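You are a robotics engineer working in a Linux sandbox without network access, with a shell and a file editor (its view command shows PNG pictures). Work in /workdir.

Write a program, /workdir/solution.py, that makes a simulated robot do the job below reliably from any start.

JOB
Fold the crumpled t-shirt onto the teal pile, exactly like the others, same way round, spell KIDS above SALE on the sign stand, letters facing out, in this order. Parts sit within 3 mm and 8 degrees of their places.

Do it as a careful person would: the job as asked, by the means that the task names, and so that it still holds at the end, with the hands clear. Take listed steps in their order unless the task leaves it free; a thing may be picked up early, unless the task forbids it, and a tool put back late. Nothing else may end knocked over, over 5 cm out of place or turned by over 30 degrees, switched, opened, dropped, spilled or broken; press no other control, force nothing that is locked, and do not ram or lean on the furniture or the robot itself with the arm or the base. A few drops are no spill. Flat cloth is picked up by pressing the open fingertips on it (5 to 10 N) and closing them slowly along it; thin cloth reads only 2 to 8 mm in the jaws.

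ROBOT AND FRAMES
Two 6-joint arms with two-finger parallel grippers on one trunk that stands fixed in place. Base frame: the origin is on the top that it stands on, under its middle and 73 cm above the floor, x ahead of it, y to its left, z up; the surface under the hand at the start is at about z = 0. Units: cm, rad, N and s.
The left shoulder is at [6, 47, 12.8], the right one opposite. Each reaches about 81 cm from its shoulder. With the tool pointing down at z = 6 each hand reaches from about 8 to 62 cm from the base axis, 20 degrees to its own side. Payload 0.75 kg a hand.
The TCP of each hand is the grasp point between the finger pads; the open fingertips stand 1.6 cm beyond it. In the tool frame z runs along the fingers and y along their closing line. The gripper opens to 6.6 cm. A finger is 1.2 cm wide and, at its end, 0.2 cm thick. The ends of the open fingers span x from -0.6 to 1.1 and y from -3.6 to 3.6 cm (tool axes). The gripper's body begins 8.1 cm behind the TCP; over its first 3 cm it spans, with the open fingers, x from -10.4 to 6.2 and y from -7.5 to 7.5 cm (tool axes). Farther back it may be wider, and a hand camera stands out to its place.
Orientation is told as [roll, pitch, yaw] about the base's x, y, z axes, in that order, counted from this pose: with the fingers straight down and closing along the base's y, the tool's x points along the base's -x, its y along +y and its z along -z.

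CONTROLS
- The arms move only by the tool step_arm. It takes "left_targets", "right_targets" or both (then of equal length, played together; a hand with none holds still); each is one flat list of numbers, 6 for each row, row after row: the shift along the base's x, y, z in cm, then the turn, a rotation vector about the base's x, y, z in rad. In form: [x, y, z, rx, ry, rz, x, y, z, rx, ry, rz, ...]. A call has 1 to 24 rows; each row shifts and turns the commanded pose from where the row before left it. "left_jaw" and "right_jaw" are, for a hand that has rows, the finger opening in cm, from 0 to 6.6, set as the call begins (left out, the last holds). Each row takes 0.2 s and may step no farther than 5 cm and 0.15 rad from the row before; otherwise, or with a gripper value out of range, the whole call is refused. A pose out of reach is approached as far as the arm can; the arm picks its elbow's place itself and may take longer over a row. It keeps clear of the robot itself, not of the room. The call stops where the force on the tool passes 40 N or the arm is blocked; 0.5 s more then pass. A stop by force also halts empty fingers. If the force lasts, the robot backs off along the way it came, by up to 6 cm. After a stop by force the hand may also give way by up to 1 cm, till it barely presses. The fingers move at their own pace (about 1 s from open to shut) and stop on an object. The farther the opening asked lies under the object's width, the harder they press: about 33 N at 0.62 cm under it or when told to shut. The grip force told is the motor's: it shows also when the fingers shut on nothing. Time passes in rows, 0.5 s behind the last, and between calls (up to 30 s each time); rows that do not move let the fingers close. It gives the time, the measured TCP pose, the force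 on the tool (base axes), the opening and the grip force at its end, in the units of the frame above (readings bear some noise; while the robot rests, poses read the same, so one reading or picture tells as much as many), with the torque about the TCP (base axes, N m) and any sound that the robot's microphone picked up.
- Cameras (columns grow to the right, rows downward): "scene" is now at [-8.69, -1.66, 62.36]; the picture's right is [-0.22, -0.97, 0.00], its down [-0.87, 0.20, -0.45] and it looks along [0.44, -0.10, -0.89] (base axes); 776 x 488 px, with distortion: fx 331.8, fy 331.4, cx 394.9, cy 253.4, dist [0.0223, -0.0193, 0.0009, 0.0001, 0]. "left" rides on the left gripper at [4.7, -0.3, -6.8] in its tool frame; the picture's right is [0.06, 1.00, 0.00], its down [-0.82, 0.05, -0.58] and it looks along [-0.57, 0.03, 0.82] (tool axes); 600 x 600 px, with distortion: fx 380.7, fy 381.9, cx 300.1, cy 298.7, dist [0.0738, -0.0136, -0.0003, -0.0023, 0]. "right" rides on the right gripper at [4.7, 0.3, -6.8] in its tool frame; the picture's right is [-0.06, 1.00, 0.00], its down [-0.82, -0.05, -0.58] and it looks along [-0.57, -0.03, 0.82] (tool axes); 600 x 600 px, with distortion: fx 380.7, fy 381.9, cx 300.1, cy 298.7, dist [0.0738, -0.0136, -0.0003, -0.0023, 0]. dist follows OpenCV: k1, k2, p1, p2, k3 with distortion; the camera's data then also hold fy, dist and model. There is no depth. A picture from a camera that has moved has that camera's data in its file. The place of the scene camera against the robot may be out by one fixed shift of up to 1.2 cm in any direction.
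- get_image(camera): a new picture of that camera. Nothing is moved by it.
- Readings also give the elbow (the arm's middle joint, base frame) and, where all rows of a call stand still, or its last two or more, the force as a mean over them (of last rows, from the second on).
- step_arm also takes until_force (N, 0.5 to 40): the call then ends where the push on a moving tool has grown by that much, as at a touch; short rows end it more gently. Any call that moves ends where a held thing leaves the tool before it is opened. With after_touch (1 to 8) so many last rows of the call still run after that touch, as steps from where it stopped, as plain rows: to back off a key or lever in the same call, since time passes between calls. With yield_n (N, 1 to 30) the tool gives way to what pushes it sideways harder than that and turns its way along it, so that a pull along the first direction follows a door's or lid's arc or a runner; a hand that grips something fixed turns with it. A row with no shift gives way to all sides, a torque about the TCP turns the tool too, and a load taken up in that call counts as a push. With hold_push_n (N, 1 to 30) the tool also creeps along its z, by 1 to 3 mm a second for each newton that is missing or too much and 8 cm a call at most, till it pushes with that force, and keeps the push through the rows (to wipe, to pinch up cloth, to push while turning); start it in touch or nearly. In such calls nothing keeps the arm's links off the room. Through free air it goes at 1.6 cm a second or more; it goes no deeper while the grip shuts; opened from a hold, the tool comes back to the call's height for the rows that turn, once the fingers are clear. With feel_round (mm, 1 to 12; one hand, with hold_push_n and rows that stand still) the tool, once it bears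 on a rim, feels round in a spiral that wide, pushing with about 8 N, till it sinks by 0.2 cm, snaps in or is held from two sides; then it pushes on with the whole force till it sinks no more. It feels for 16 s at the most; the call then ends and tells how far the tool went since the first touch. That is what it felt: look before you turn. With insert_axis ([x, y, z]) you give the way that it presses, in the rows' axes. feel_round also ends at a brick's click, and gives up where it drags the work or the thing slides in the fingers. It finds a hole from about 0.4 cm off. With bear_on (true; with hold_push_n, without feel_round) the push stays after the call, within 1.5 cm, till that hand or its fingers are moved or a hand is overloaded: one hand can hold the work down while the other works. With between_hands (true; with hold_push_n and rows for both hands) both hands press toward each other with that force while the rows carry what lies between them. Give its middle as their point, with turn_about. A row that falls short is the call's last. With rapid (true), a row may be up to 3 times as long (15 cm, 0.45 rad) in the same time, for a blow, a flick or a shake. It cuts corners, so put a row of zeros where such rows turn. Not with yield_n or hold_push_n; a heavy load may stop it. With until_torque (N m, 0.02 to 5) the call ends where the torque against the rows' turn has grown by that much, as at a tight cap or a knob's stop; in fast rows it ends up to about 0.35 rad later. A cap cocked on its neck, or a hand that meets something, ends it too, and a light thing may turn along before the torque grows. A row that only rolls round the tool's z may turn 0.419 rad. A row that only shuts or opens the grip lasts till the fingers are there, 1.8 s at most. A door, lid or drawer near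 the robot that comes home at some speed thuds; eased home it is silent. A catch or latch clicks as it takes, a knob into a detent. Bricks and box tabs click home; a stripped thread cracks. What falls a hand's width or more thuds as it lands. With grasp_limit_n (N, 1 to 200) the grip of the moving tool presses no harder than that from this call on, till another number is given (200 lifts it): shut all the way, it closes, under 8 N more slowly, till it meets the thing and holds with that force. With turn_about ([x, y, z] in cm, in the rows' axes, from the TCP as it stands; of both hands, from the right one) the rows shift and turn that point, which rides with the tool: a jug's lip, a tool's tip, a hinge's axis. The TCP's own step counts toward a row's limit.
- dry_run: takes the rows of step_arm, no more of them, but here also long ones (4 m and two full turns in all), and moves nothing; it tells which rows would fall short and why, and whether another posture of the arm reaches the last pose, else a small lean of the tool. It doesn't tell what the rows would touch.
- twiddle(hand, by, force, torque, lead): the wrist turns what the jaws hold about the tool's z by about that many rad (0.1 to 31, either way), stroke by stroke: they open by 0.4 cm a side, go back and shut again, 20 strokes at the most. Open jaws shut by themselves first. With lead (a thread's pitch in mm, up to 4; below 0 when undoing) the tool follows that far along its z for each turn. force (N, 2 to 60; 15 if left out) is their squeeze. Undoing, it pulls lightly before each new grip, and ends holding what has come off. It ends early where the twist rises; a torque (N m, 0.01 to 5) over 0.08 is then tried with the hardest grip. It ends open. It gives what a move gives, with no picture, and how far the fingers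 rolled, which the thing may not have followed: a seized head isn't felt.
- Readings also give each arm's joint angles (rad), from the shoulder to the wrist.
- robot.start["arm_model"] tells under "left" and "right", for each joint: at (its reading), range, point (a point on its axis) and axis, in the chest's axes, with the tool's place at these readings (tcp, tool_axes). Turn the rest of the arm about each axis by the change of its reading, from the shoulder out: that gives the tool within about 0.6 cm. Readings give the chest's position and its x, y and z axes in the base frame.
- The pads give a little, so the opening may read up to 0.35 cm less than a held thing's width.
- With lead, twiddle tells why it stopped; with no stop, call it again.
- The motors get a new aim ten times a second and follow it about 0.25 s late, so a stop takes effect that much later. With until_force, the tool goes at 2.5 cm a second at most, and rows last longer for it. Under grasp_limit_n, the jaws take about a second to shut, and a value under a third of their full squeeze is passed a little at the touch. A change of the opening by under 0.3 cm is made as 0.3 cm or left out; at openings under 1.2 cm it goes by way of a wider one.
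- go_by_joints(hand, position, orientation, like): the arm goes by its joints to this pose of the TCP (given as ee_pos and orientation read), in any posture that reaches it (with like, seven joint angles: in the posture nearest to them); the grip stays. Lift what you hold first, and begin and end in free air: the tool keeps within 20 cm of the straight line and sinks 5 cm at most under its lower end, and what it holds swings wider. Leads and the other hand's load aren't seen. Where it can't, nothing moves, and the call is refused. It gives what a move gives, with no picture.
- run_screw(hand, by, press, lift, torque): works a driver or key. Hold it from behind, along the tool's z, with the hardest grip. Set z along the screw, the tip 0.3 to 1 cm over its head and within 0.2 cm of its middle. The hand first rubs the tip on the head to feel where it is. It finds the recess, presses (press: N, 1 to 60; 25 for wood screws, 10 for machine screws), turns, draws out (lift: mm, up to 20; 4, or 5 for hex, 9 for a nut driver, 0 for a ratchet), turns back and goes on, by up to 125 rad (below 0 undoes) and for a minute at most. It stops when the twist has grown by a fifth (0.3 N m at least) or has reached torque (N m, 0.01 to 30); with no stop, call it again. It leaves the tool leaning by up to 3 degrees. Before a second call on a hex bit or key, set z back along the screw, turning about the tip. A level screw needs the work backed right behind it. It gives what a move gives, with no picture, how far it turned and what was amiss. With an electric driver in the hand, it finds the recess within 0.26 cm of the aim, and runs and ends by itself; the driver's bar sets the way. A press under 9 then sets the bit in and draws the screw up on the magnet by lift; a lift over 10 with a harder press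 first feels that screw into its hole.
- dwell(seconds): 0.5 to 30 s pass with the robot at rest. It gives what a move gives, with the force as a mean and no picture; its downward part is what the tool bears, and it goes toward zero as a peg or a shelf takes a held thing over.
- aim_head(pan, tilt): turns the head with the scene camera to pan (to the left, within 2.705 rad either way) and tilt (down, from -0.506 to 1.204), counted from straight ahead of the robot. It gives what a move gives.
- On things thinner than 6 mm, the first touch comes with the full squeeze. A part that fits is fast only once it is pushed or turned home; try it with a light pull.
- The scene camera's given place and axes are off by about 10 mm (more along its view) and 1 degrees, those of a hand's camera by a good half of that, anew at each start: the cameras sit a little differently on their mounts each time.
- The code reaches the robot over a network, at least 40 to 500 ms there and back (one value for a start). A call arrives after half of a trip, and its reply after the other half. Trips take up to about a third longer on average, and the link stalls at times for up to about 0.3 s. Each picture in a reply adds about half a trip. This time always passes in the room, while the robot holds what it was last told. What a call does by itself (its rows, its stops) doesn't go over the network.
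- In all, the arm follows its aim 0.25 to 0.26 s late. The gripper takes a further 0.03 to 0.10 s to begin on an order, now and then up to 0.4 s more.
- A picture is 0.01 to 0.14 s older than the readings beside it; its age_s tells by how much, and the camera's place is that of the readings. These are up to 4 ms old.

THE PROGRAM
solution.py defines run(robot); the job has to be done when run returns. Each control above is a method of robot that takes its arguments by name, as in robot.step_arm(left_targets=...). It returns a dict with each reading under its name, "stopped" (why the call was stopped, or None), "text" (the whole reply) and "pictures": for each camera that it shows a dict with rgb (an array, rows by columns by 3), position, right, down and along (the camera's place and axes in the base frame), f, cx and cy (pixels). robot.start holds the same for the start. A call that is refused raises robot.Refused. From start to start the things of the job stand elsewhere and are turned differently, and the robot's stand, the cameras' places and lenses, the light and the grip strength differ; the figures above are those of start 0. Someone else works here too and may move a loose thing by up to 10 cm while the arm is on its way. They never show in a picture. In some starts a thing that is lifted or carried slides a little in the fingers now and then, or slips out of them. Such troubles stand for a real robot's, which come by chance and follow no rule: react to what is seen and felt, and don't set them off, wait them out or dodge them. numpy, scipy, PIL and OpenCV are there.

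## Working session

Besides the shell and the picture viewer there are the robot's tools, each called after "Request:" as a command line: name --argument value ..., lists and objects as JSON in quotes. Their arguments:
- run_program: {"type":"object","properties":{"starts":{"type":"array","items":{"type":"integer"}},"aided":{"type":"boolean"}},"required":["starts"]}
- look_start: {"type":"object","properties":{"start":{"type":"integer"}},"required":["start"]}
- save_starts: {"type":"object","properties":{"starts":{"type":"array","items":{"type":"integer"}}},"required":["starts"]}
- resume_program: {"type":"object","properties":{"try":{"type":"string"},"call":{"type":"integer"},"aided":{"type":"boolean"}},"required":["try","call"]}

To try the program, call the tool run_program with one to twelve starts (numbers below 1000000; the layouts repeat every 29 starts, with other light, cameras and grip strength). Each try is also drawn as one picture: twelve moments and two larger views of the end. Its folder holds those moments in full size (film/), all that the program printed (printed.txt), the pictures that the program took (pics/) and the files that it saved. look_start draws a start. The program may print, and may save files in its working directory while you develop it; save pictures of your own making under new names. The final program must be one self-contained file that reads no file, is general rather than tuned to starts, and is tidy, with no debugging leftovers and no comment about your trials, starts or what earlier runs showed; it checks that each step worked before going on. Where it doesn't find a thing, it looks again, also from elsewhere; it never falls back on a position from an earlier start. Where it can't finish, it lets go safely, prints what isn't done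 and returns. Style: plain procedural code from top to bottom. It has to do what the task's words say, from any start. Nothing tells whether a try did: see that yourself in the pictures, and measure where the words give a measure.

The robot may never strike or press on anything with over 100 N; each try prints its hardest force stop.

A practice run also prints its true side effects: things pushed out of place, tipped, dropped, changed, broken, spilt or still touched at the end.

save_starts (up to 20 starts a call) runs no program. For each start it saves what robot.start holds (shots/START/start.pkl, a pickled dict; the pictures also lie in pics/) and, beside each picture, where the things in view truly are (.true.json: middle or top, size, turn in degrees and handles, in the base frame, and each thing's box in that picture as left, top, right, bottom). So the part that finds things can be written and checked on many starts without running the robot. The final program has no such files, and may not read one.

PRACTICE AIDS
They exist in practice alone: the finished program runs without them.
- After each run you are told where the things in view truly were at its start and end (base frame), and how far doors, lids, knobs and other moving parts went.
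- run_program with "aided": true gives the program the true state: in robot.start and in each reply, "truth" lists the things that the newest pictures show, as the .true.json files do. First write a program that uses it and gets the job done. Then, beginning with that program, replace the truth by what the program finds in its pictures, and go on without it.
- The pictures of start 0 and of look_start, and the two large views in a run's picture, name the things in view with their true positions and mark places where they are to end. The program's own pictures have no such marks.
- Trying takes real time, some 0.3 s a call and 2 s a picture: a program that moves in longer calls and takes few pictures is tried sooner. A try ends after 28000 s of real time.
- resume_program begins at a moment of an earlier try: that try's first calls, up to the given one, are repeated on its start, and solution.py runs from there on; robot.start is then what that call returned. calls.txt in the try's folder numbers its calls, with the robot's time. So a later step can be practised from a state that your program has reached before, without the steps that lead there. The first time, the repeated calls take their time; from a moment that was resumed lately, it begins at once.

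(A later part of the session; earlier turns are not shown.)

```bash
cd /workdir && cat src/d_stand.py dev/shim.py dev/r1.py dev/st3.py dev/p7.py build.sh; cat tmp/dev.py
```

```text
# ---------------------------------------------------------------- moving the stand

STAND_GRIP = np.array([0, -2.8, 4.3])
STAND_ASIDE = upright(9.2, 26.5, 0, PI / 2)


def grip_stand(stand, goal):
    """Takes the stand by its upper tier. Gives the hand's roll against the stand."""
    turns = [(half, *(wrap(p[3] + half - azimuth(LEFT, p)) for p in (stand, goal))) for half in (0, PI)]
    half, twist, _ = min(turns, key=lambda turn: max(abs(turn[1]), abs(turn[2])))
    roll = azimuth(LEFT, stand) + twist
    above = shifted(upright(*stand[:3], roll), [-2.5, 0, 18])
    rise([LEFT], 18)
    move(LEFT, above, jaw=5.6)
    stand, match = stand_from_above(LEFT, stand)
    for attempt in range(5):
        if match < .55:
            raise Trouble('the hand does not see the stand')
        hover = shifted(stand, STAND_GRIP + [0, 0, 4])
        hover[3] = roll + wrap(stand[3] + half - roll)
        if attempt and norm(hover[:2] - measured(LEFT)[:2]) < .25:
            break
        move(LEFT, hover, step=3)
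        settle([LEFT], .15)
        view = look(LEFT)
        stand, match = fit_edges(view, edge_picture(view, finger_shapes(LEFT)), STAND, stand, np.array([.7, .7, .4, .03, .02, .02]))
    if not move(LEFT, S['aim'][LEFT] - [0, 0, 4, 0, 0, 0], step=1, until_force=20):
        raise Trouble('the fingers do not go down beside the stand')
    hold([LEFT], 1, 0)
    print('grip', stand, match, width(LEFT)) #dbg
    if abs(width(LEFT) - 3.5) > .4:
        raise Trouble('the stand is not in the grip')
    return half


def carry_stand(goal, by, lift):
    """Sets the stand down at a goal, turning it at a place where there is room."""
    up = np.array([0, 0, lift, 0, 0, 0])
    for _ in range(5):
        stand = find(see_stand, 'the stand')
        if norm((stand - goal)[:2]) < 3.2 and abs(wrap(stand[3] - goal[3])) < .25:
            return stand
        try:
            half = grip_stand(stand, goal)
            start = S['aim'][LEFT]
            end = np.r_[placed(STAND_GRIP, goal)[:2], start[2:]]
            end[3] = azimuth(LEFT, end) + wrap(goal[3] + half - azimuth(LEFT, end))
            move(LEFT, start + up, np.r_[by, start[2:]] + up, np.r_[by, end[2:]] + up, end + up, step=2.5)
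            if width(LEFT) > 2:
                settle([LEFT])
                move(LEFT, np.r_[S['aim'][LEFT][:2], start[2] - .1, S['aim'][LEFT][3:]], step=1.2)
        except Trouble as trouble:
            print(trouble)
        hold([LEFT], 1, 5.6)
        rise([LEFT], 14, step=3)
        park([LEFT])
    raise Trouble('the stand cannot be moved')


import builtins, pickle, time
class Late(Exception): pass
def print(*a):
    with open('log.txt', 'a') as f:
        builtins.print('[%.0f]' % S['reading']['t'], *[np.round(x, 2).tolist() if isinstance(x, (np.ndarray, float, np.floating)) else x for x in a], file=f)
log = print
_send = send
def send(rows, jaw=None, **options):
    if S['reading']['t'] > S.get('until', 1e9):
        raise Late
    r = _send(rows, jaw, **options)
    extra = [l.split('can: ')[-1][:70] for l in r['text'].split('\n') if 'out of reach' in l or 'sound' in l]
    if r['stopped'] and 'force' in r['stopped']:
        builtins.print(r['text'], file=open('stops.txt', 'a'))
    if r['stopped'] or extra:
        log('STOP', (r['stopped'] or '').replace('the force on the tool passed its limit', 'F').split('(the readings')[0], extra, *[measured(h) for h in rows])
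    return r
def show(tag, *hs):
    r = S['reading']
    for h in hs:
        log(tag, h, measured(h), 'w', r[h + '_width'], 'F', r[h + '_wrist_force'], 'aim', S['aim'][h][:3])
def truth(*names):
    T = S['robot'].get_image(camera='scene').get('truth') or []
    for t in T:
        if t['name'] in names:
            log('TRUE', t['name'][:6], {k: v for k, v in t.items() if k not in ('name', 'size', 'box', 'foot_top_z')})
    return T
def init(robot):
    S.update(robot=robot, reading=robot.start, aim={}, fix={})
    S['aim'].update({h: measured(h) for h in HANDS})
def dump(name='S.pkl'):
    pickle.dump({k: v for k, v in S.items() if k not in ('robot', 'reading', 'aim')}, open(name, 'wb'))

def run(robot):
    init(robot)
    calibrate()
    home = S['pile'] = find(see_pile, 'the pile')
    S['lane'] = np.clip(find(see_tray, 'the tray')[:, 1].max() + 22, -4, 0)
    print('pile', S['pile'], 'lane', S['lane'])
    dump()
    try:
        carry_stand(STAND_ASIDE, (20, 23), 5.5)
        S['until'] = 520
        fold_shirt(home)
        truth('teal t-shirt', 'folded teal t-shirt')
    except (Trouble, Late) as t:
        print('TROUBLE', repr(t))

STATE = {'fix': {'scene': np.array([0.3878711448178249, 1.9283349289367975, -0.819165392550195, -0.01773815026119293, 0.015176636268760323, 0.0032946037846617138]), 'left': np.array([-0.12244426336187199, 0.3699474552868257, -0.3001606607457653, 0.0010968013329942007, -0.00072765723816527, 0.002667861376339073]), 'right': np.array([-0.3699923107728807, 0.2741267826677809, -0.2373072525292411, 0.0014422143862348486, 0.0012975029016652855, 0.005524719046193761])}, 'table': np.array([158.0, 151.99365234375, 142.6865234375]), 'pile': np.array([32.63651914626491, 45.923399246704335, 0.0, 0.02700617283950635, 0.0, 0.0]), 'lane': -4.0}

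def run(robot):
    init(robot); S.update(STATE); dump()
    home = S['pile']
    S['pile'] = upright(25.76, -5.73, 0, .06)
    truth('teal t-shirt', 'folded teal t-shirt')
    try:
        return_pile(home)
    except Trouble as t:
        print(t)
    truth('teal t-shirt', 'folded teal t-shirt')
#!/bin/sh
# usage: build.sh [dev scripts]
cd /workdir
if [ -n "$1" ]; then cat src/[a-y]_*.py dev/shim.py > solution.py; for f in "$@"; do cat dev/$f.py >> solution.py; done; else cat src/*.py | grep -v '#dbg' > solution.py; fi
python -m py_compile solution.py
import sys,glob,json,pickle
from common import save,grid,loadpic
for f in sorted(glob.glob('/workdir/src/[a-y]_*.py')): exec(open(f).read())
S.update(aim={},fix={})
def V(p):
    v=dict(p); v['at']=np.array(v['position'],float); v['axes']=np.array([v['right'],v['down'],v['along']],float); return v
def data(s,run='026'): return pickle.load(open(f'/workdir/runs/{run}_start{s}/data.pkl','rb'))
def flip(im): return np.ascontiguousarray(np.clip(im,0,255).astype(np.uint8)[::-1,::-1])
STARTS=[0,1,2,3,4,6,10,14,20,22,24,28]
np.set_printoptions(precision=2,suppress=True,linewidth=200)
def overlay(v,solid,pose,hidden=(),g=.6,k=1):
    im=cv2.resize((255*(v['rgb']/255.)**g).astype(np.uint8),None,fx=k,fy=k,interpolation=cv2.INTER_CUBIC)
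    P,_=visible_edges(solid,local(v['at'],pose))
    for u in project(v,placed(P,pose)): cv2.circle(im,tuple(int(t) for t in (u+.5)*k),1,(0,255,0),-1)
    for h in hidden: cv2.polylines(im,[cv2.convexHull((project(v,h)*k).astype(np.int32))],True,(255,255,0))
    return im
```

```bash
cd /workdir && cat src/e_spread.py
```

```text
# ---------------------------------------------------------------- handling cloth

MAT = level_grid((2, 66), (-36, 38), .3, .25)
BODY = 31.3


def shirt_cells():
    """The points of the table that the shirt covers, as the head sees it."""
    view = look('scene')
    pile = cover(view, [placed(corners(PILE[0]) * 1.15, S['pile'])])
    mask = cv2.medianBlur(np.uint8(teal(*tinted(view, MAT)) & (sample(view, MAT, pile) < .5)), 3)
    parts = blobs(cv2.morphologyEx(mask, cv2.MORPH_CLOSE, np.ones((5, 5))), 800)
    if not parts:
        raise Trouble('the shirt is not in sight')
    return MAT[binary_fill_holes(parts[0]), :2]


def curtain(x, half, heights):
    """An upright grid across the lane, for looking at hanging cloth."""
    return np.roll(level_grid((S['lane'] - half, S['lane'] + half), heights, x, .25), 1, -1)


def print_shows(grid):
    red, green, blue = tinted(look('scene'), grid)
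    cloth = solid_part(teal(red, green, blue), 5)
    return np.count_nonzero(cloth & (red > .85 * green) & (green > .25)) > 130


def own_cells(cells, frame):
    return turned(cells - frame[:2], -frame[3])


def outline(own, side, x, reach=1.):
    """How far the cloth stands out to one side, at a place along it."""
    return np.max(side * own[abs(own[:, 0] - x) < reach, 1], initial=0)


def tip_toward(cells, way, size=3.):
    """The middle of the bit of cloth that stands out farthest along a bearing."""
    tip = cells[(cells @ unit(way)).argmax()]
    return cells[norm(cells - tip) < size].mean(0)


def over_spot(hand, spot, height):
    """The pose that points at a spot on the table, leaning only so that both fingertips still touch."""
    leans = spot[4:] + np.outer(sorted(np.linspace(-.9, .9, 37), key=abs), unit(spot[3]))
    lean = leans[within_reach(hand, spot[:3] + [0, 0, height], leans).argmax()]
    fingers = pointing(lean)
    return np.r_[spot[:3] + fingers * height / fingers[2], spot[3], lean]


def off_the_tray(spot, jaw):
    """The spot, moved to the left where a fingertip would come down on the tray."""
    least = S['tray'][:, 1].max() + 1.4 + jaw / 2 * abs(np.cos(spot[3]))
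    return np.r_[spot[0], max(spot[1], least), spot[2:]] if spot[0] > S['tray'][:, 0].min() - 3.5 else spot


def nip(spots, attempt, jaw=5.5, above=10, slides=None):
    """Presses the open fingertips on the cloth and closes them along it. Gives the hands that have no hold."""
    hands = list(spots)
    lows = {h: over_spot(h, off_the_tray(spots[h], jaw), 3.4) for h in hands}
    follow({h: [lows[h] + [0, 0, above - 3.4, 0, 0, 0]] for h in hands}, jaw=jaw)
    follow({h: [lows[h]] for h in hands}, step=2.5)
    if S['reading']['stopped']:
        return hands
    settle(hands, tries=1)
    push = min(4 + 1.5 * attempt, 8)
    hold(hands, 6, hold_push_n=push)
    show('down', *hands) #dbg
    slides = {h: np.r_[slides[h] if slides else (0, 0), 0, 0, 0, 0] for h in hands}
    send({h: np.outer([.4, .3, .3, 0, 0], slides[h]) for h in hands}, 0, hold_push_n=push)
    S['aim'].update({h: measured(h) - [0, 0, .5, 0, 0, 0] for h in hands})
    show('nip', *hands) #dbg
    return [h for h in hands if width(h) < .12]


def carry(ways, **options):
    """Moves hands that hold cloth."""
    follow(ways, **options)
    if S['reading']['stopped'] or min(width(h) for h in ways) < .07:
        raise Trouble('the cloth has slipped')


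def let_go(hands, jaw=5.5):
    hold(hands, 1, jaw)
    follow({h: [S['aim'][h] + [0, 0, max(0, 16 - S['aim'][h][2]), 0, 0, 0]] for h in hands})
    park(hands)


def drop():
    """Puts down whatever cloth the hands still hold, and takes them away."""
    for hand in HANDS:
        if .07 < width(hand) < 2 and S['aim'][hand][2] > 12:
            move(hand, (32, S['lane'] + 11 * SIDE[hand], 12, azimuth(hand, (32, 0))))
    let_go(HANDS)


def abreast(points, apart, inward=0):
    """Ways for both hands' fingertips, side by side, through points given by x and z, or also by y and a turn."""
    ways = {h: [] for h in HANDS}
    for point, h in itertools.product(points, HANDS):
        x, z, y, turn = (*point, S['lane'], 0)[:4]
        outward = SIDE[h] * unit(PI / 2 + turn)
        ways[h].append(tip_at(h, (*(outward * apart / 2 + (x, y)), z, turn, *(-inward * outward))))
    return ways


def stretch(x, z, apart, most):
    """Draws the hands apart till the cloth no longer sags between them. Gives their distance."""
    for _ in range(3):
        carry(abreast([(x, z)], apart))
        middle = (fingertip(LEFT) + fingertip(RIGHT)) / 2
        grid = curtain(middle[0], apart / 4, (middle[2] - 20, middle[2]))
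        cloth = cv2.medianBlur(np.uint8(teal(*tinted(look('scene'), grid))), 5)
        sag = middle[2] - np.percentile((cloth * grid[..., 2]).max(1), 20)
        slack = min(most, np.hypot(apart, 2 * sag)) - apart
        print('sag', apart, norm(fingertip(LEFT) - fingertip(RIGHT)), sag, slack) #dbg
        apart += slack
        if slack < 1.2:
            break
    return apart


# ---------------------------------------------------------------- spreading the shirt

def take_tip(hand, choose, above=10):
    """Nips the place that is chosen from the shirt's outline."""
    for attempt in range(4):
        cells = shirt_cells()
        spot = choose(cells, 3. + attempt)
        inward = bearing(cells[norm(cells - spot) < 8].mean(0) - spot)
        roll = azimuth(hand, spot) + np.clip(roll_for(hand, spot, inward) - azimuth(hand, spot), -.4 * attempt, .4 * attempt)
        lean = .04 * attempt * unit(roll + PI / 2) * np.sign(np.sin(inward - roll))
        if not nip({hand: np.r_[spot, 0, roll, lean]}, attempt, above=above):
            return
        let_go([hand])
    raise Trouble('the cloth cannot be picked up')


def trail(hand):
    """Hangs the shirt from one hand and draws it out. Gives the chooser of the tip that hung lowest."""
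    side = SIDE[hand]
    end = 26 if hand == LEFT else S['lane'] - 25
    carry({hand: [(*S['aim'][hand][:2], 14), (38, 3 * side, 53, -.9 * side), (26, end - 12 * side, 27, -1.1 * side), (18, end, 14, -1.1 * side)]})
    grip = S['aim'][hand][:2]
    return lambda cells, size: tip_toward(cells, bearing(cells[norm(cells - grip).argmax()] - grip), size)


def take_far_apart():
    """From any heap: takes the shirt by two tips that lie far apart."""
    hand = LEFT
    take_tip(hand, lambda cells, size: tip_toward(cells, 2.4, size), above=14)
    for turn in range(4):
        choose = trail(hand)
        keep = turn > 0 and norm(choose(shirt_cells(), 3) - S['aim'][hand][:2]) > 25
        if not keep:
            let_go([hand])
        hand = OTHER[hand]
        take_tip(hand, choose)
        if keep:
            return
    raise Trouble('the shirt does not hang out')


def take_sleeves():
    for hand in HANDS:
        take_tip(hand, lambda cells, size: tip_toward(cells[cells[:, 0] < 38], SIDE[hand] * PI / 2, size))


def change_hands():
    """Puts the held tips down one beyond the other and takes each with the other hand, which turns the shirt round."""
    carry(abreast([(23, 13), (32, 27, S['lane'] + 6, -PI / 4), (35.5, 22, 11, -PI / 2), (35.5, 2.2, -6, -PI / 2)], 26))
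    tips = {OTHER[h]: fingertip(h)[:2] for h in HANDS}
    let_go(HANDS)
    for hand in (RIGHT, LEFT):
        take_tip(hand, lambda cells, size: tip_toward(cells[norm(cells - tips[hand]).argsort()[:1200]], -PI / 2, size))
    carry({h: [(*S['aim'][h][:2], 13), (37 - 10 * SIDE[h], S['lane'] + 11 * SIDE[h], 26)] for h in HANDS})


def lay_toward():
    """Hangs the shirt between the hands and draws it onto the table. Gives their distance, and whether the print went under."""
    apart = np.clip(norm(fingertip(LEFT) - fingertip(RIGHT)), 20, 43)
    rise(HANDS, 13)
    apart = stretch(40, 40, apart, 45)
    face_down = print_shows(curtain(40, 14, (14, 42)))
    carry(abreast([(54, 40), (49, 30), (20, 2.2)], apart, .5), step=4)
    print('laid', apart, face_down) #dbg
    return apart, face_down


def find_hem(cells):
    """The middle and the outward bearing of the hem, if it lies open at the far side."""
    found = []
    for way in np.radians(np.arange(-36, 37, 2)):
        own = turned(cells, -way)
        edge = np.percentile(own[:, 0], 99)
        strip = own[own[:, 0] > edge - 17, 1]
        middle = np.median(strip)
        filled = np.sign(BODY / 2 - abs(strip - middle)).sum() / (16 * 17 * BODY)
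        found.append((filled, turned([edge + .3, middle], way), way))
    filled, middle, way = max(found, key=lambda hem: hem[0])
    print('hem', middle, way, filled) #dbg
    return (middle, way) if filled > .945 else None


def bare_hem():
    """Changes the holds on the shirt till it lies on its front with the hem open, and lets go."""
    changes = []
    for _ in range(8):
        apart, face_down = lay_toward()
        cells = shirt_cells()
        if not find_hem(cells):
            # Held across from a sleeve to the hem, the hand nearer to the far tip has the hem; held along one side, the other.
            hand = LEFT if (tip_toward(cells, 0)[1] > S['lane']) == (apart > 36) else RIGHT
            hand = OTHER[hand] if changes[-2:] == [hand, hand] else hand
            changes.append(hand)
            let_go([hand])
            take_tip(hand, lambda cells, size: tip_toward(cells[cells[:, 0] > cells[:, 0].max() - 7], .6 * SIDE[hand], size))
        elif face_down:
            return let_go(HANDS)
        else:
            changes = []
            change_hands()
    raise Trouble('the hem does not come to lie open')


def hem_corners(cells, middle, way, attempt):
    """The spots at which to nip the hem's corners."""
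    ends = cells[norm(cells - middle) < 21]
    spots, inset = {}, 1.15 + .15 * attempt
    for h in HANDS:
        outward, sideways = unit(way), SIDE[h] * unit(way + PI / 2)
        near = cells[norm(cells - ends[(ends @ (outward + sideways)).argmax()]) < 5]
        spot = outward * (np.percentile(near @ outward, 85) - inset) + sideways * (np.percentile(near @ sideways, 85) - inset)
        spots[h] = np.r_[spot, 0, way, -(.03 + .015 * attempt) * sideways]
    return spots


def lay_by_hem():
    """Hangs the shirt by its hem's corners and draws it out away from the robot, still held."""
    for attempt in range(4):
        cells = shirt_cells()
        hem = find_hem(cells)
        if not hem:
            raise Trouble('the hem does not lie open')
        if not nip(hem_corners(cells, *hem, attempt), attempt + 1, 4.5):
            break
        let_go(HANDS, 4)
    else:
        raise Trouble('the hem cannot be picked up')
    middle, way = hem
    x, y = middle - 6 * unit(way)
    carry(abreast([(x, 13, y, way), (36, 31, S['lane'], way / 2)], 26.5))
    apart = stretch(34, 45.5, 26.5, 30) + .7
    carry(abreast([(11, 46)], apart))
    carry(abreast([(17, 41), (44, 10), (51, 4), (56.5, 1.6)], apart), step=4.9)


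def neck_of(own):
    """The two points of the neck, on cloth that lies along its frame's x."""
    return np.array([tip_toward(own[abs(own[:, 1] - 5.5 * side) < 4], PI, 1) - [.5, 0] for side in (1, -1)])


def spread_pose():
    """The frame, from the neck toward the hem, and the length of a shirt that lies spread with its hem held; None if it does not."""
    cells = shirt_cells()
    frame = upright(*(fingertip(LEFT) + fingertip(RIGHT))[:2] / 2 + [1.2, 0], 0, 0)
    own, xs = own_cells(cells, frame), np.arange(-22, -4.)
    slope, offset = np.polyfit(xs, [(outline(own, 1, x) - outline(own, -1, x)) / 2 for x in xs], 1)
    hem = shifted(frame, [0, offset, 0], slope)
    tips = neck_of(own_cells(cells, hem))
    neck = placed([*tips.mean(0), 0], hem)
    frame, length = upright(*neck, bearing(hem[:3] - neck)), norm(hem[:3] - neck)
    own = own_cells(cells, frame)
    body = min(outline(own, side, x) for side in (1, -1) for x in np.arange(8, length - 5))
    sleeves = [outline(own, side, 14) for side in (1, -1)]
    print('pose', frame[:4], 'length', length, 'body', body, 'sleeves', *sleeves, 'tips', *tips) #dbg
    if abs(frame[3]) < .2 and 41 < length < 46 and body > 13.5 and min(sleeves) > 16.8 and np.ptp(tips[:, 0]) < 2.5 and not print_shows(MAT):
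        return frame, length


def spread_shirt():
    """Gets the shirt lying flat on its front, with its hem away from the robot and in both hands."""
    take = take_far_apart
    for _ in range(8):
        try:
            take()
            bare_hem()
            lay_by_hem()
            found = spread_pose()
            if found:
                return found
            let_go(HANDS, 4)
            take = take_sleeves
        except Trouble as trouble:
            print(trouble)
            drop()
            take = take_far_apart
    raise Trouble('the shirt cannot be spread')
```

```bash
cd /workdir && cat src/f_fold.py
```

```text
# ---------------------------------------------------------------- folding the shirt

HALF = 8.45
SUN = np.array([-3.6, 0, 0])


def in_frame(frame, hand, x, y, z, roll=0, lean=0):
    """A hand's pose on its own side of a frame's x axis, rolled and leaning toward that axis."""
    side = SIDE[hand]
    return np.r_[placed([x, side * y, z], frame), frame[3] - side * roll, turned([0, -side * lean], frame[3])]


def mirrored(frame, points):
    return {h: [tip_at(h, in_frame(frame, h, *point)) for point in points] for h in HANDS}


def fold_hem_corners(frame):
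    """Brings the held corners of the hem in toward the middle, and lets go."""
    ways = {}
    for h in HANDS:
        x, y, _ = abs(local(fingertip(h), frame))
        radius, roll = y - HALF + .4, -SIDE[h] * (S['aim'][h][3] - frame[3])
        ways[h] = [tip_at(h, in_frame(frame, h, x - t / 6, y - radius * (1 - np.cos(t)), 2 + .85 * radius * np.sin(t), roll, min(.65, t / 3)))
                   for t in np.arange(1, 7) * PI / 6]
    carry(ways, step=2.5)
    settle(HANDS, tries=1)
    show('over', *HANDS) #dbg
    hold(HANDS, 1, 1.8)
    rise(HANDS, 8, step=2)
    let_go(HANDS, 3)


def fold_sleeve(hand, frame):
    """Takes a sleeve by its outer edge and lays it across the back."""
    side = SIDE[hand]
    inward = turned([0, -side], frame[3])
    for attempt in range(4):
        start = outline(own_cells(shirt_cells(), frame), side, 14) - 2.4 - .2 * attempt
        if not nip({hand: in_frame(frame, hand, 14, start + 2, 0, 0, .05 + .04 * attempt)}, attempt, 4, 8, {hand: 2 * inward}):
            break
        let_go([hand])
    else:
        raise Trouble('the sleeve cannot be picked up')
    radius = start - HALF
    arc = [in_frame(frame, hand, 14, start - radius * (1 - np.cos(t)), .4 + t / 2.5 + radius * np.sin(t)) - [0, 0, 0, 0, t / 6.5, 0]
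           for t in np.arange(1, 9) * PI / 8]
    carry({hand: [tip_at(hand, pose) for pose in arc]}, step=3)
    settle([hand], .4, 1)
    for _ in range(2):
        own = own_cells(shirt_cells(), frame)
        excess = np.mean([outline(own, side, x) for x in range(8, 17)]) - HALF
        print('excess', hand, excess) #dbg
        if excess < .3:
            break
        carry({hand: [S['aim'][hand] + np.r_[min(1.7 * excess, 4) * inward, 0, 0, 0, 0]]}, step=1.5)
    show('over', hand) #dbg
    hold([hand], 1, 1.6)
    move(hand, S['aim'][hand] + np.r_[1.5 * inward, 4, 0, 0, 0], step=1.5)
    let_go([hand], 3)


def fold_strip(frame, length):
    """Folds both sides onto the back. Gives the frame of the strip."""
    fold_hem_corners(frame)
    for hand in HANDS:
        fold_sleeve(hand, frame)
    cells = shirt_cells()
    own = own_cells(cells, frame)
    hem = placed([length, (outline(own, 1, length - 4) - outline(own, -1, length - 4)) / 2, 0], frame)
    neck = placed([*neck_of(own).mean(0), 0], frame)
    frame, length = upright(*neck, bearing(hem - neck)), norm(hem - neck) - .5
    edges = [outline(own_cells(cells, frame), side, x, 2) for side in (1, -1) for x in np.arange(4, length - 4, 4)]
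    print('strip', frame[:4], length, np.round(edges, 1)) #dbg
    if min(edges) < 6.3 or max(edges) > 11.2:
        raise Trouble('the sides are not folded straight')
    return frame


def nip_sides(cells, frame, x, roll, least):
    """Takes both side edges with all that lies under them. Gives the frame between the hands and half their distance."""
    edges = {h: outline(own_cells(cells, frame), SIDE[h], x, 1.5) for h in HANDS}
    follow(mirrored(frame, [(x + 4 * np.sign(roll), 14, 13, roll, .3)]))
    hands = HANDS
    for attempt in range(3):
        nip({h: in_frame(frame, h, x, edges[h] - 1.5, 0, roll, .2) for h in hands}, attempt, 5, 8,
            {h: turned([0, -SIDE[h] * min(1.8 + .4 * attempt, 2.5)], frame[3]) for h in hands})
        hands = [h for h in hands if width(h) < least]
        if not hands:
            ys = [local(fingertip(h), frame)[1] for h in HANDS]
            return shifted(frame, [0, np.mean(ys), 0]), (ys[0] - ys[1]) / 2
        hold(hands, 1, 3)
        follow({h: [in_frame(frame, h, x, edges[h] - .5, 8, roll, .2)] for h in hands}, step=2)
    raise Trouble('the folded edges cannot be picked up')


def release_sides(frame, x, half, z):
    send({h: in_frame(upright(0, 0, 0, frame[3]), h, 0, -.4, .5) * [1, 1, 1, 0, 0, 0] for h in HANDS}, 3.2)
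    hold(HANDS, 2)
    S['aim'].update({h: measured(h) for h in HANDS})
    follow(mirrored(frame, [(x, half + 3, z + 3.2, 0, .7), (x, 14, z + 10, 0, .6)]), step=2)
    park()


def far_end(cells, frame):
    own = own_cells(cells, frame)
    return np.percentile(own[abs(own[:, 1]) < 6, 0], 99)


def fold_across(frame):
    """Turns the collar's half over onto the hem's half, like a page."""
    cells, x = shirt_cells(), 4.2
    middle, half = nip_sides(cells, frame, x, PI, .2)
    carry(mirrored(middle, [(x + .8, half + .8, 2.8, PI - .4, .5), (x + 3.8, half + 1, 6, PI - 1.1, .75), (x + 9.8, half + 1, 11.5, PI / 2, .75)]), step=2.5)
    drift = np.clip(far_end(shirt_cells(), frame) - far_end(cells, frame), -4, 0)
    print('drift', drift) #dbg
    end = 48 + drift - x
    # The hands come down narrow, which keeps the sleeves in, and roll last, which lays the collar out.
    page = [(x + 18.5, 1, 17.5, PI / 2), (end - 9, -.5, 16, PI / 2), (end - 4, -1, 12.5, PI / 2), (end - 1.5, .3, 8, 1.4),
            (end - .3, 1.5, 4.5, 1.2), (end, 1.5, 3.8, .5), (end, 1.5, 3.2, -.1)]
    carry(mirrored(frame, [(along, half + wider, z, roll, .75) for along, wider, z, roll in page]), step=2.5)
    settle(HANDS, tries=1)
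    show('over', *HANDS) #dbg
    release_sides(frame, end, half + 1.5, 3.2)


def see_print(view, near, z):
    """The pose of a folded shirt, going by the sun and the white wave of its print."""
    grid = level_grid(near[0] + np.array([-13, 9]), near[1] + np.array([-11, 11]), z, .1)
    red, green, blue = tinted(view, grid)
    cloth = teal(red, green, blue)
    if cloth.mean() < .2:
        return None
    bright = solid_part(cloth, 15) & (green > 1.25 * np.median(green[cloth]))
    for sun in blobs(bright & (blue < .75 * green), 1200):
        middle = grid[sun].mean(0)
        for wave in blobs(bright & (blue > .85 * green) & (red > .7 * green) & (norm(grid - middle) < 8.5), 400):
            return shifted(upright(*middle[:2], 0, -np.polyfit(grid[wave, 1], grid[wave, 0], 1)[0]), -SUN)


def neat_bundle(cells, frame):
    """The frame at the middle of a neat bundle's fold, and how far its print lies to the left."""
    boxes = {turn: np.percentile(turned(cells, -turn), (2, 98), 0) for turn in frame[3] + np.arange(-.3, .3, .01)}
    turn = min(boxes, key=lambda turn: np.prod(np.diff(boxes[turn], axis=0)))
    bundle, size = upright(*turned(boxes[turn].mean(0), turn), 0, turn), np.diff(boxes[turn], axis=0)[0] / .96
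    own = own_cells(cells, bundle)
    edges = np.array([[outline(own, side, x, .5) for x in np.arange(-8, 8)] for side in (1, -1)])
    filled, stray = len(cells) / 16 / size.prod(), (edges.max(1) - np.median(edges, 1)).max()
    shown = see_print(look('scene'), bundle, 2)
    print('bundle', bundle[:4], size, filled, stray, shown is not None and local(shown[:3], bundle)[:2], shown is not None and shown[3] - turn) #dbg
    if shown is not None:
        along, beside, _ = local(placed(SUN, shown), bundle)
        print('sun', size[0] / 2 - along, beside) #dbg
        if 20.3 < size[0] < 25 and 16.8 < size[1] < 20.8 and filled > .9 and stray < 1.7 and abs(beside) < 1.6 and 10.8 < size[0] / 2 - along < 17:
            return shifted(bundle, [-size[0] / 2, 0, 0]), beside
    raise Trouble('the fold is not neat')


# ---------------------------------------------------------------- laying the shirt on the pile

def push_pile(hand, goal):
    """Slides the pile to the left or the right, with two fingertips at its lowest edge."""
    a, d = S['pile'][:2], goal[:2]
    side, run = np.sign(a[1] - d[1]), norm(d - a) / 3
    b, c = a - side * run * unit(S['pile'][3] / 2 + PI / 2), d + side * run * unit(goal[3] + PI / 2)
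    if run > 10:
        b[0] = max(b[0], STAND_ASIDE[0] + 19.3)
    track = [upright(*((1 - t) ** 3 * a + 3 * t * (1 - t) * ((1 - t) * b + t * c) + t ** 3 * d), 0,
                     bearing(side * ((1 - t) ** 2 * (b - a) + 2 * t * (1 - t) * (c - b) + t * t * (d - c))) + PI / 2) for t in np.linspace(0, 1, 13)]
    track = [pile for pile in track if hand == LEFT or pile[1] < 24]

    def beside(pile, y, z):
        return np.r_[placed([0, side * y, z], pile), pile[3] + side * PI / 2, turned([0, -side * .27], pile[3])]

    def touch_table():
        hold([hand], 8, hold_push_n=6)
        S['aim'][hand] = measured(hand) - [0, 0, .5, 0, 0, 0]

    # The table ends close to the pile's left, so on that side its height is felt farther along.
    spot = track[9] if side > 0 else track[0]
    rise([hand], 18)
    move(hand, beside(spot, 13.5, 18), jaw=OPEN)
    move(hand, beside(spot, 13.5, 3.2), step=2.5)
    touch_table()
    z = min(measured(hand)[2], 2.4) + .5
    show('touch', hand) #dbg
    if side > 0:
        move(hand, beside(spot, 13.5, 14), beside(track[0], 13.5, 14))
        move(hand, beside(track[0], 13.5, z), step=2.5)
        settle([hand], .2)
        move(hand, beside(track[0], 9, z), step=1.5)
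    for _ in range(10):
        ahead = [beside(pile, 10.6, S['aim'][hand][2]) for pile in track if side * (S['aim'][hand][1] - beside(pile, 10.6, z)[1]) > .5]
        show('leg', hand) #dbg
        if not ahead:
            break
        if not move(hand, *ahead[:3], step=1.5, hold_push_n=3, insert_axis=[0, 0, -1]) or measured(hand)[2] > z + .1:
            move(hand, S['aim'][hand] + [0, 1.5 * side, .3, 0, 0, 0])
            touch_table()
    move(hand, S['aim'][hand] + [0, 3 * side, 1.5, 0, 0, 0], S['aim'][hand] + [0, 4 * side, 13, 0, 0, 0], step=2.5)
    park([hand])


def fetch_pile(fold):
    """Pushes the pile in front of the bundle's fold."""
    goal = shifted(fold, [-14, 0, 0])
    for _ in range(3):
        push_pile(LEFT, goal)
        shown = see_print(look('scene'), goal, PILE_TOP)
        S['pile'] = find(lambda view: see_pile(view, goal[1] + 3), 'the pile') if shown is None else shown
        print('pile', S['pile'][:4], 'goal', goal[:4]); truth('folded teal t-shirt') #dbg
        if abs(S['pile'][1] - goal[1]) < 3:
            return
    raise Trouble('the pile cannot be fetched')


def return_pile(home):
    """Pushes the pile back to where it stood, the right hand beginning and the left ending."""
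    for _ in range(5):
        if abs(S['pile'][1] - home[1]) < 2.5:
            return
        push_pile(RIGHT if S['pile'][1] < 16 else LEFT, home - [0, .7, 0, 0, 0, 0])
        S['pile'] = find(lambda view: see_pile(view, 5, 6), 'the pile')
        print('pile', S['pile'][:4], 'home', home[:4]); truth('folded teal t-shirt') #dbg
    raise Trouble('the pile cannot be pushed back')


def lay_on_pile(cells, fold, beside):
    """Takes the bundle by the ends of its fold and draws it up onto the pile, steering by its print."""
    middle, half = nip_sides(cells, fold, 2.1, 0, .35)
    half += 1.4
    pile = shifted(S['pile'], [0, local(middle[:3], fold)[1], 0])
    carry(mirrored(middle, [(3.1, half, 3.5, -.3, .5), (4.6, half, 8, -.8, .75), (3.6, half, 12.5, -.9, .75)]), step=2)
    carry(mirrored(pile, [(7, half, 13, -.9, .75), (0, half, 13, -.8, .75), (-3, half, 10.5, -.6, .75), (-4.8, half, 7.6, -.25, .75)]), step=2)
    grip = shifted(pile, [-4.8, 0, 0])
    for short, z, roll in ((1.5, 7, -.1), (0, 6.6, 0)):
        shown = see_print(look('scene'), S['pile'], z - .6)
        if shown is None:
            raise Trouble('the print does not show on the pile')
        goal = shifted(S['pile'], [1 + short, beside, 0])
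        print('shown', local(shown[:3], goal)[:2], shown[3] - goal[3]) #dbg
        grip = shifted(goal, local(grip[:3], shown), np.clip(grip[3] - shown[3], -.25, .25))
        carry(mirrored(grip, [(0, half, z, roll, .75)]), step=1)
    show('laid', *HANDS) #dbg
    release_sides(grip, 0, half, 6.4)
    shown = see_print(look('scene'), S['pile'], 6)
    print('shown', local(shown[:3], goal)[:2], shown[3] - goal[3]) #dbg
    if shown is None or norm((shown - goal)[:2]) > 2 or abs(shown[3] - goal[3]) > .16:
        raise Trouble('the shirt does not lie square on the pile')


def take_off_pile():
    """Gets a shirt that has gone wrong off the pile and onto the table beyond it."""
    beyond = shifted(S['pile'], [29, 0, 0])
    holders = [h for h in HANDS if .07 < width(h) < 2]
    hand = (holders + [LEFT])[0]
    hold([OTHER[hand]], 1, 4)
    rise(HANDS, 16, step=2)
    park([OTHER[hand]])
    if not holders:
        let_go([hand])
        grid = S['pile'][:3] + level_grid((18, 24), (-14, 14), 1, .5)
        if teal(*tinted(look('scene'), grid)).mean() > .3:
            return
        for attempt, y in enumerate((0, 4, -4)):
            if not nip({hand: shifted(S['pile'], [5, y, PILE_TOP + 1.5], -SIDE[hand] * PI / 4)}, attempt, above=14):
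                break
            let_go([hand])
    move(hand, (*S['aim'][hand][:2], 40), (beyond[0] - 12, beyond[1], 42), (*beyond[:2], 8), step=3)
    let_go([hand])


def fold_shirt(home):
    """Folds the shirt on the table, and brings the pile to it for laying it on."""
    for _ in range(4):
        try:
            frame = fold_strip(*spread_shirt())
            truth('teal t-shirt') #dbg
            fold_across(frame)
            truth('teal t-shirt') #dbg
            cells = shirt_cells()
            fold, beside = neat_bundle(cells, frame)
        except Trouble as trouble:
            print(trouble)
            drop()
            continue
        fetch_pile(fold)
        try:
            lay_on_pile(cells, fold, beside)
            truth('teal t-shirt', 'folded teal t-shirt') #dbg
            return return_pile(home)
        except Trouble as trouble:
            print(trouble)
            take_off_pile()
            return_pile(home)
    raise Trouble('the shirt is not folded onto the pile')
```

```bash
cd /workdir; cat tmp/b1.py; ls dev tmp runs | head -200
```

```text
from dev import *
BLOCK=[((-1.2,1.2),(-1.1,1.1),(0,3))]
ims=[]
for s in (0,4,6):
    D=data(s); T=[t for t in D[0]['truth'] if t['name']=='letter block']
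    for d in D:
        if d['cam']!='right' or d['tag']=='high': continue
        v=V(d['pic']); P=edge_picture(v)
        for k,t in enumerate(T):
            g=upright(*t['centre'][:2],t['foot_top_z'][0],np.radians(t['yaw'])+PI)
            u=project(v,placed([0,0,3],g))
            if not(60<u[0]<540 and 50<u[1]<260) : continue
            p,m=fit_edges(v,P,BLOCK,g,np.array([.7,.7,.4,.06,.05,.05]))
            if m<.6: continue
            top=sample(v,placed(level_grid((-1.5,1.5),(-1.5,1.5),3,.02),p))
            G=level_grid((-1.5,1.5),(0,3),0,.02); F=np.stack([G[...,0],G[...,2]+1.1,G[...,1]],-1)
            fr=sample(v,placed(F,p))
            a=np.clip(top,0,255).astype(np.uint8).transpose(1,0,2)[:,::-1]; b=np.clip(fr,0,255).astype(np.uint8).transpose(1,0,2)[::-1,::-1]
            im=np.ascontiguousarray(np.vstack([a,b]) if local(v['at'],p)[1]>4 else np.vstack([a,0*b]))
            for i in (25,75,125):
                for j in (25,75,125,175,225,275): cv2.circle(im,(i,j),1,(0,0,255),-1)
            cv2.putText(im,f'{s}:{k} {m:.2f}',(2,12),0,.45,(255,255,0)); ims.append((k,norm(v['at']-p[:3]),im))
ims.sort(key=lambda a:a[:2]); out=[]
for k in range(8):
    L=[a[2] for a in ims if a[0]==k]
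    F=[i for i in L if i[200:].sum()>3000]
    out+=(L[:2]+F[-1:]+3*[np.zeros((300,150,3),np.uint8)])[:3]
save('m',grid(out,12))
dev:
e1.py
e10.py
e11.py
e12.py
e13.py
e14.py
e15.py
e16.py
e17.py
e18.py
e19.py
e2.py
e20.py
e21.py
e22.py
e3.py
e4.py
e5.py
e6.py
e7.py
e8.py
e9.py
e_spread_053.py
f_fold_053.py
f_fold_old.py
g1.py
lib0.py
lib1.py
lib2.py
p0.py
p1.py
p2.py
p3.py
p4.py
p5.py
p6.py
p7.py
r1.py
shim.py
st20.py
st3.py
x1.py
x2.py
x3.py
x4.py
x5.py
x6.py
x7.py
xl.py

runs:
003_start4
004_start4
005_start0
005_start1
005_start3
005_start7
006_start7
007_start7
008_start7
009_start0
009_start21
009_start9
010_start7
011_start7
012_start7
013_start7
014_start7
015_start7
016_start7
017_start7
018_start7
019_start7
020_start7
021_start7
022_start7
023_start7
024_start7
025_start7
026_start0
026_start1
026_start10
026_start14
026_start2
026_start20
026_start22
026_start24
026_start28
026_start3
026_start4
026_start6
027_start0
027_start20
027_start3
027_start7
028_start0
028_start10
028_start14
028_start20
028_start24
028_start28
028_start3
028_start7
029_start0
029_start1
029_start10
029_start12
029_start14
029_start17
029_start20
029_start24
029_start28
029_start3
029_start5
029_start7
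030_start3
031_start3
032_start3
033_start3
034_start3
035_start3
036_start3
037_start3
038_start3
039_start3
040_start3
041_start3
042_start3
043_start3
044_start3
045_start3
046_start3
047_start3
048_start3
049_start3
050_start3
051_start3
052_start3
053_start30
053_start31
053_start33
053_start35
053_start38
053_start40
053_start42
053_start45
053_start47
053_start49
053_start51
053_start55

tmp:
b1.py
cl.py
common.py
dev.py
dry.py
fake.py
fit0.py
fit1.py
fits.pkl
lg.sh
m.png
m0.png
m1.png
m2.png
m3.png
m4.png
mont.py
nips.py
pt.py
raw.py
show.py
stack.py
t.py
t10.py
t11.py
t12.py
t2.py
t3.py
t4.py
t5.py
t6.py
top.py
tops.py
tops2.py
topz.py
```

```bash
cd /workdir && sed -i "s/'lane': -4.0}/'lane': -4.0, 'tray': np.array([[25.5,-31.],[47.5,-31.],[47.5,-45.],[25.5,-45.]])}/" dev/st3.py && ./build.sh st3 p7
```

```text
(no output)
```

Request:
resume_program --try "050_start3" --call 305 --aided true

```text
start 3: the program ran to its end; ended at 535 s after 51 calls; force stops 10, the hardest at 40 N; side effects: sale tee pile was pushed out of place; picture: runs/054_start3/film.png
truly, at the start (base frame, cm): teal t-shirt middle [32.8, -4.9, 3.0], its own corners (two of the hem, then the upper outer ends) [[32.0, 2.2, 0.2], [32.6, -3.3, 0.1], [22.6, -8.5, 0.1], [40.3, 1.1, 0.1]], the middle of its top edge [30.1, -13.6, 0.4], 20% lying open; sign stand middle [36.2, 25.8, 2.7], turned -87.0 degrees; letter block middle [39.9, -35.4, 2.0], turned -87.0 degrees; letter block middle [33.1, -40.6, 2.0], turned -87.0 degrees; letter block middle [39.9, -45.8, 2.0], turned -99.0 degrees; letter block middle [33.1, -30.2, 2.0], turned -83.0 degrees; letter block middle [27.8, -43.1, 1.5], turned -61.0 degrees; letter block middle [39.9, -40.6, 2.0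], turned -83.0 degrees; letter block middle [33.1, -35.4, 2.0], turned -99.0 degrees; letter block middle [39.9, -30.2, 2.0], turned -99.0 degrees; folded teal t-shirt middle [31.9, 46.6, 3.1], turned -88.0 degrees; folded teal t-shirt middle [32.3, 46.3, 1.0], turned -89.0 degrees; letter tray middle [36.5, -38.0, 0.6], turned -90.0 degrees; sorting tub middle [56.5, 42.0, 3.0], turned -90.0 degrees; orange shorts middle [56.7, -42.9, 3.6], its own corners (two of the hem, then the upper outer ends) [[61.5, -46.9, 0.5], [59.5, -35.9, 0.5], [61.8, -34.2, 3.0], [65.8, -47.2, 0.9]], the middle of its top edge [57.5, -34.4, 4.9], 19% lying open; sorting tub middle [56.5, -42.0, 3.0], turned -90.0 degrees
truly, at the end (base frame, cm): teal t-shirt middle [24.2, -5.7, 5.5], its own corners (two of the hem, then the upper outer ends) [[30.8, -5.1, 5.0], [26.1, -7.3, 4.9], [30.0, -11.3, 6.2], [25.5, 0.4, 5.3]], the middle of its top edge [36.0, -4.8, 4.3], 32% lying open; sign stand middle [10.8, 27.9, 2.7], turned -90.0 degrees; letter block middle [40.2, -37.1, 2.0], turned -83.0 degrees; letter block middle [33.7, -42.6, 2.0], turned -83.0 degrees; letter block middle [40.8, -47.4, 2.0], turned -95.0 degrees; letter block middle [33.1, -32.3, 2.0], turned -79.0 degrees; letter block middle [27.8, -43.1, 1.5], turned -61.0 degrees; letter block middle [40.5, -42.3, 2.0], turned -79.0 degrees; letter block middle [33.4, -37.5, 2.0], turned -96.0 degrees; letter block middle [39.9, -31.9, 2.0], turned -95.0 degrees; letter tray middle [37.0, -40.0, 0.6], turned -86.0 degrees; orange shorts middle [56.7, -42.9, 3.6], its own corners (two of the hem, then the upper outer ends) [[61.5, -46.9, 0.5], [59.5, -35.9, 0.5], [61.8, -34.2, 3.0], [65.8, -47.2, 0.9]], the middle of its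 top edge [57.5, -34.4, 4.9], 19% lying open; sorting tub middle [56.5, 42.0, 3.0], turned -90.0 degrees; sorting tub middle [56.5, -42.0, 3.0], turned -90.0 degrees
```

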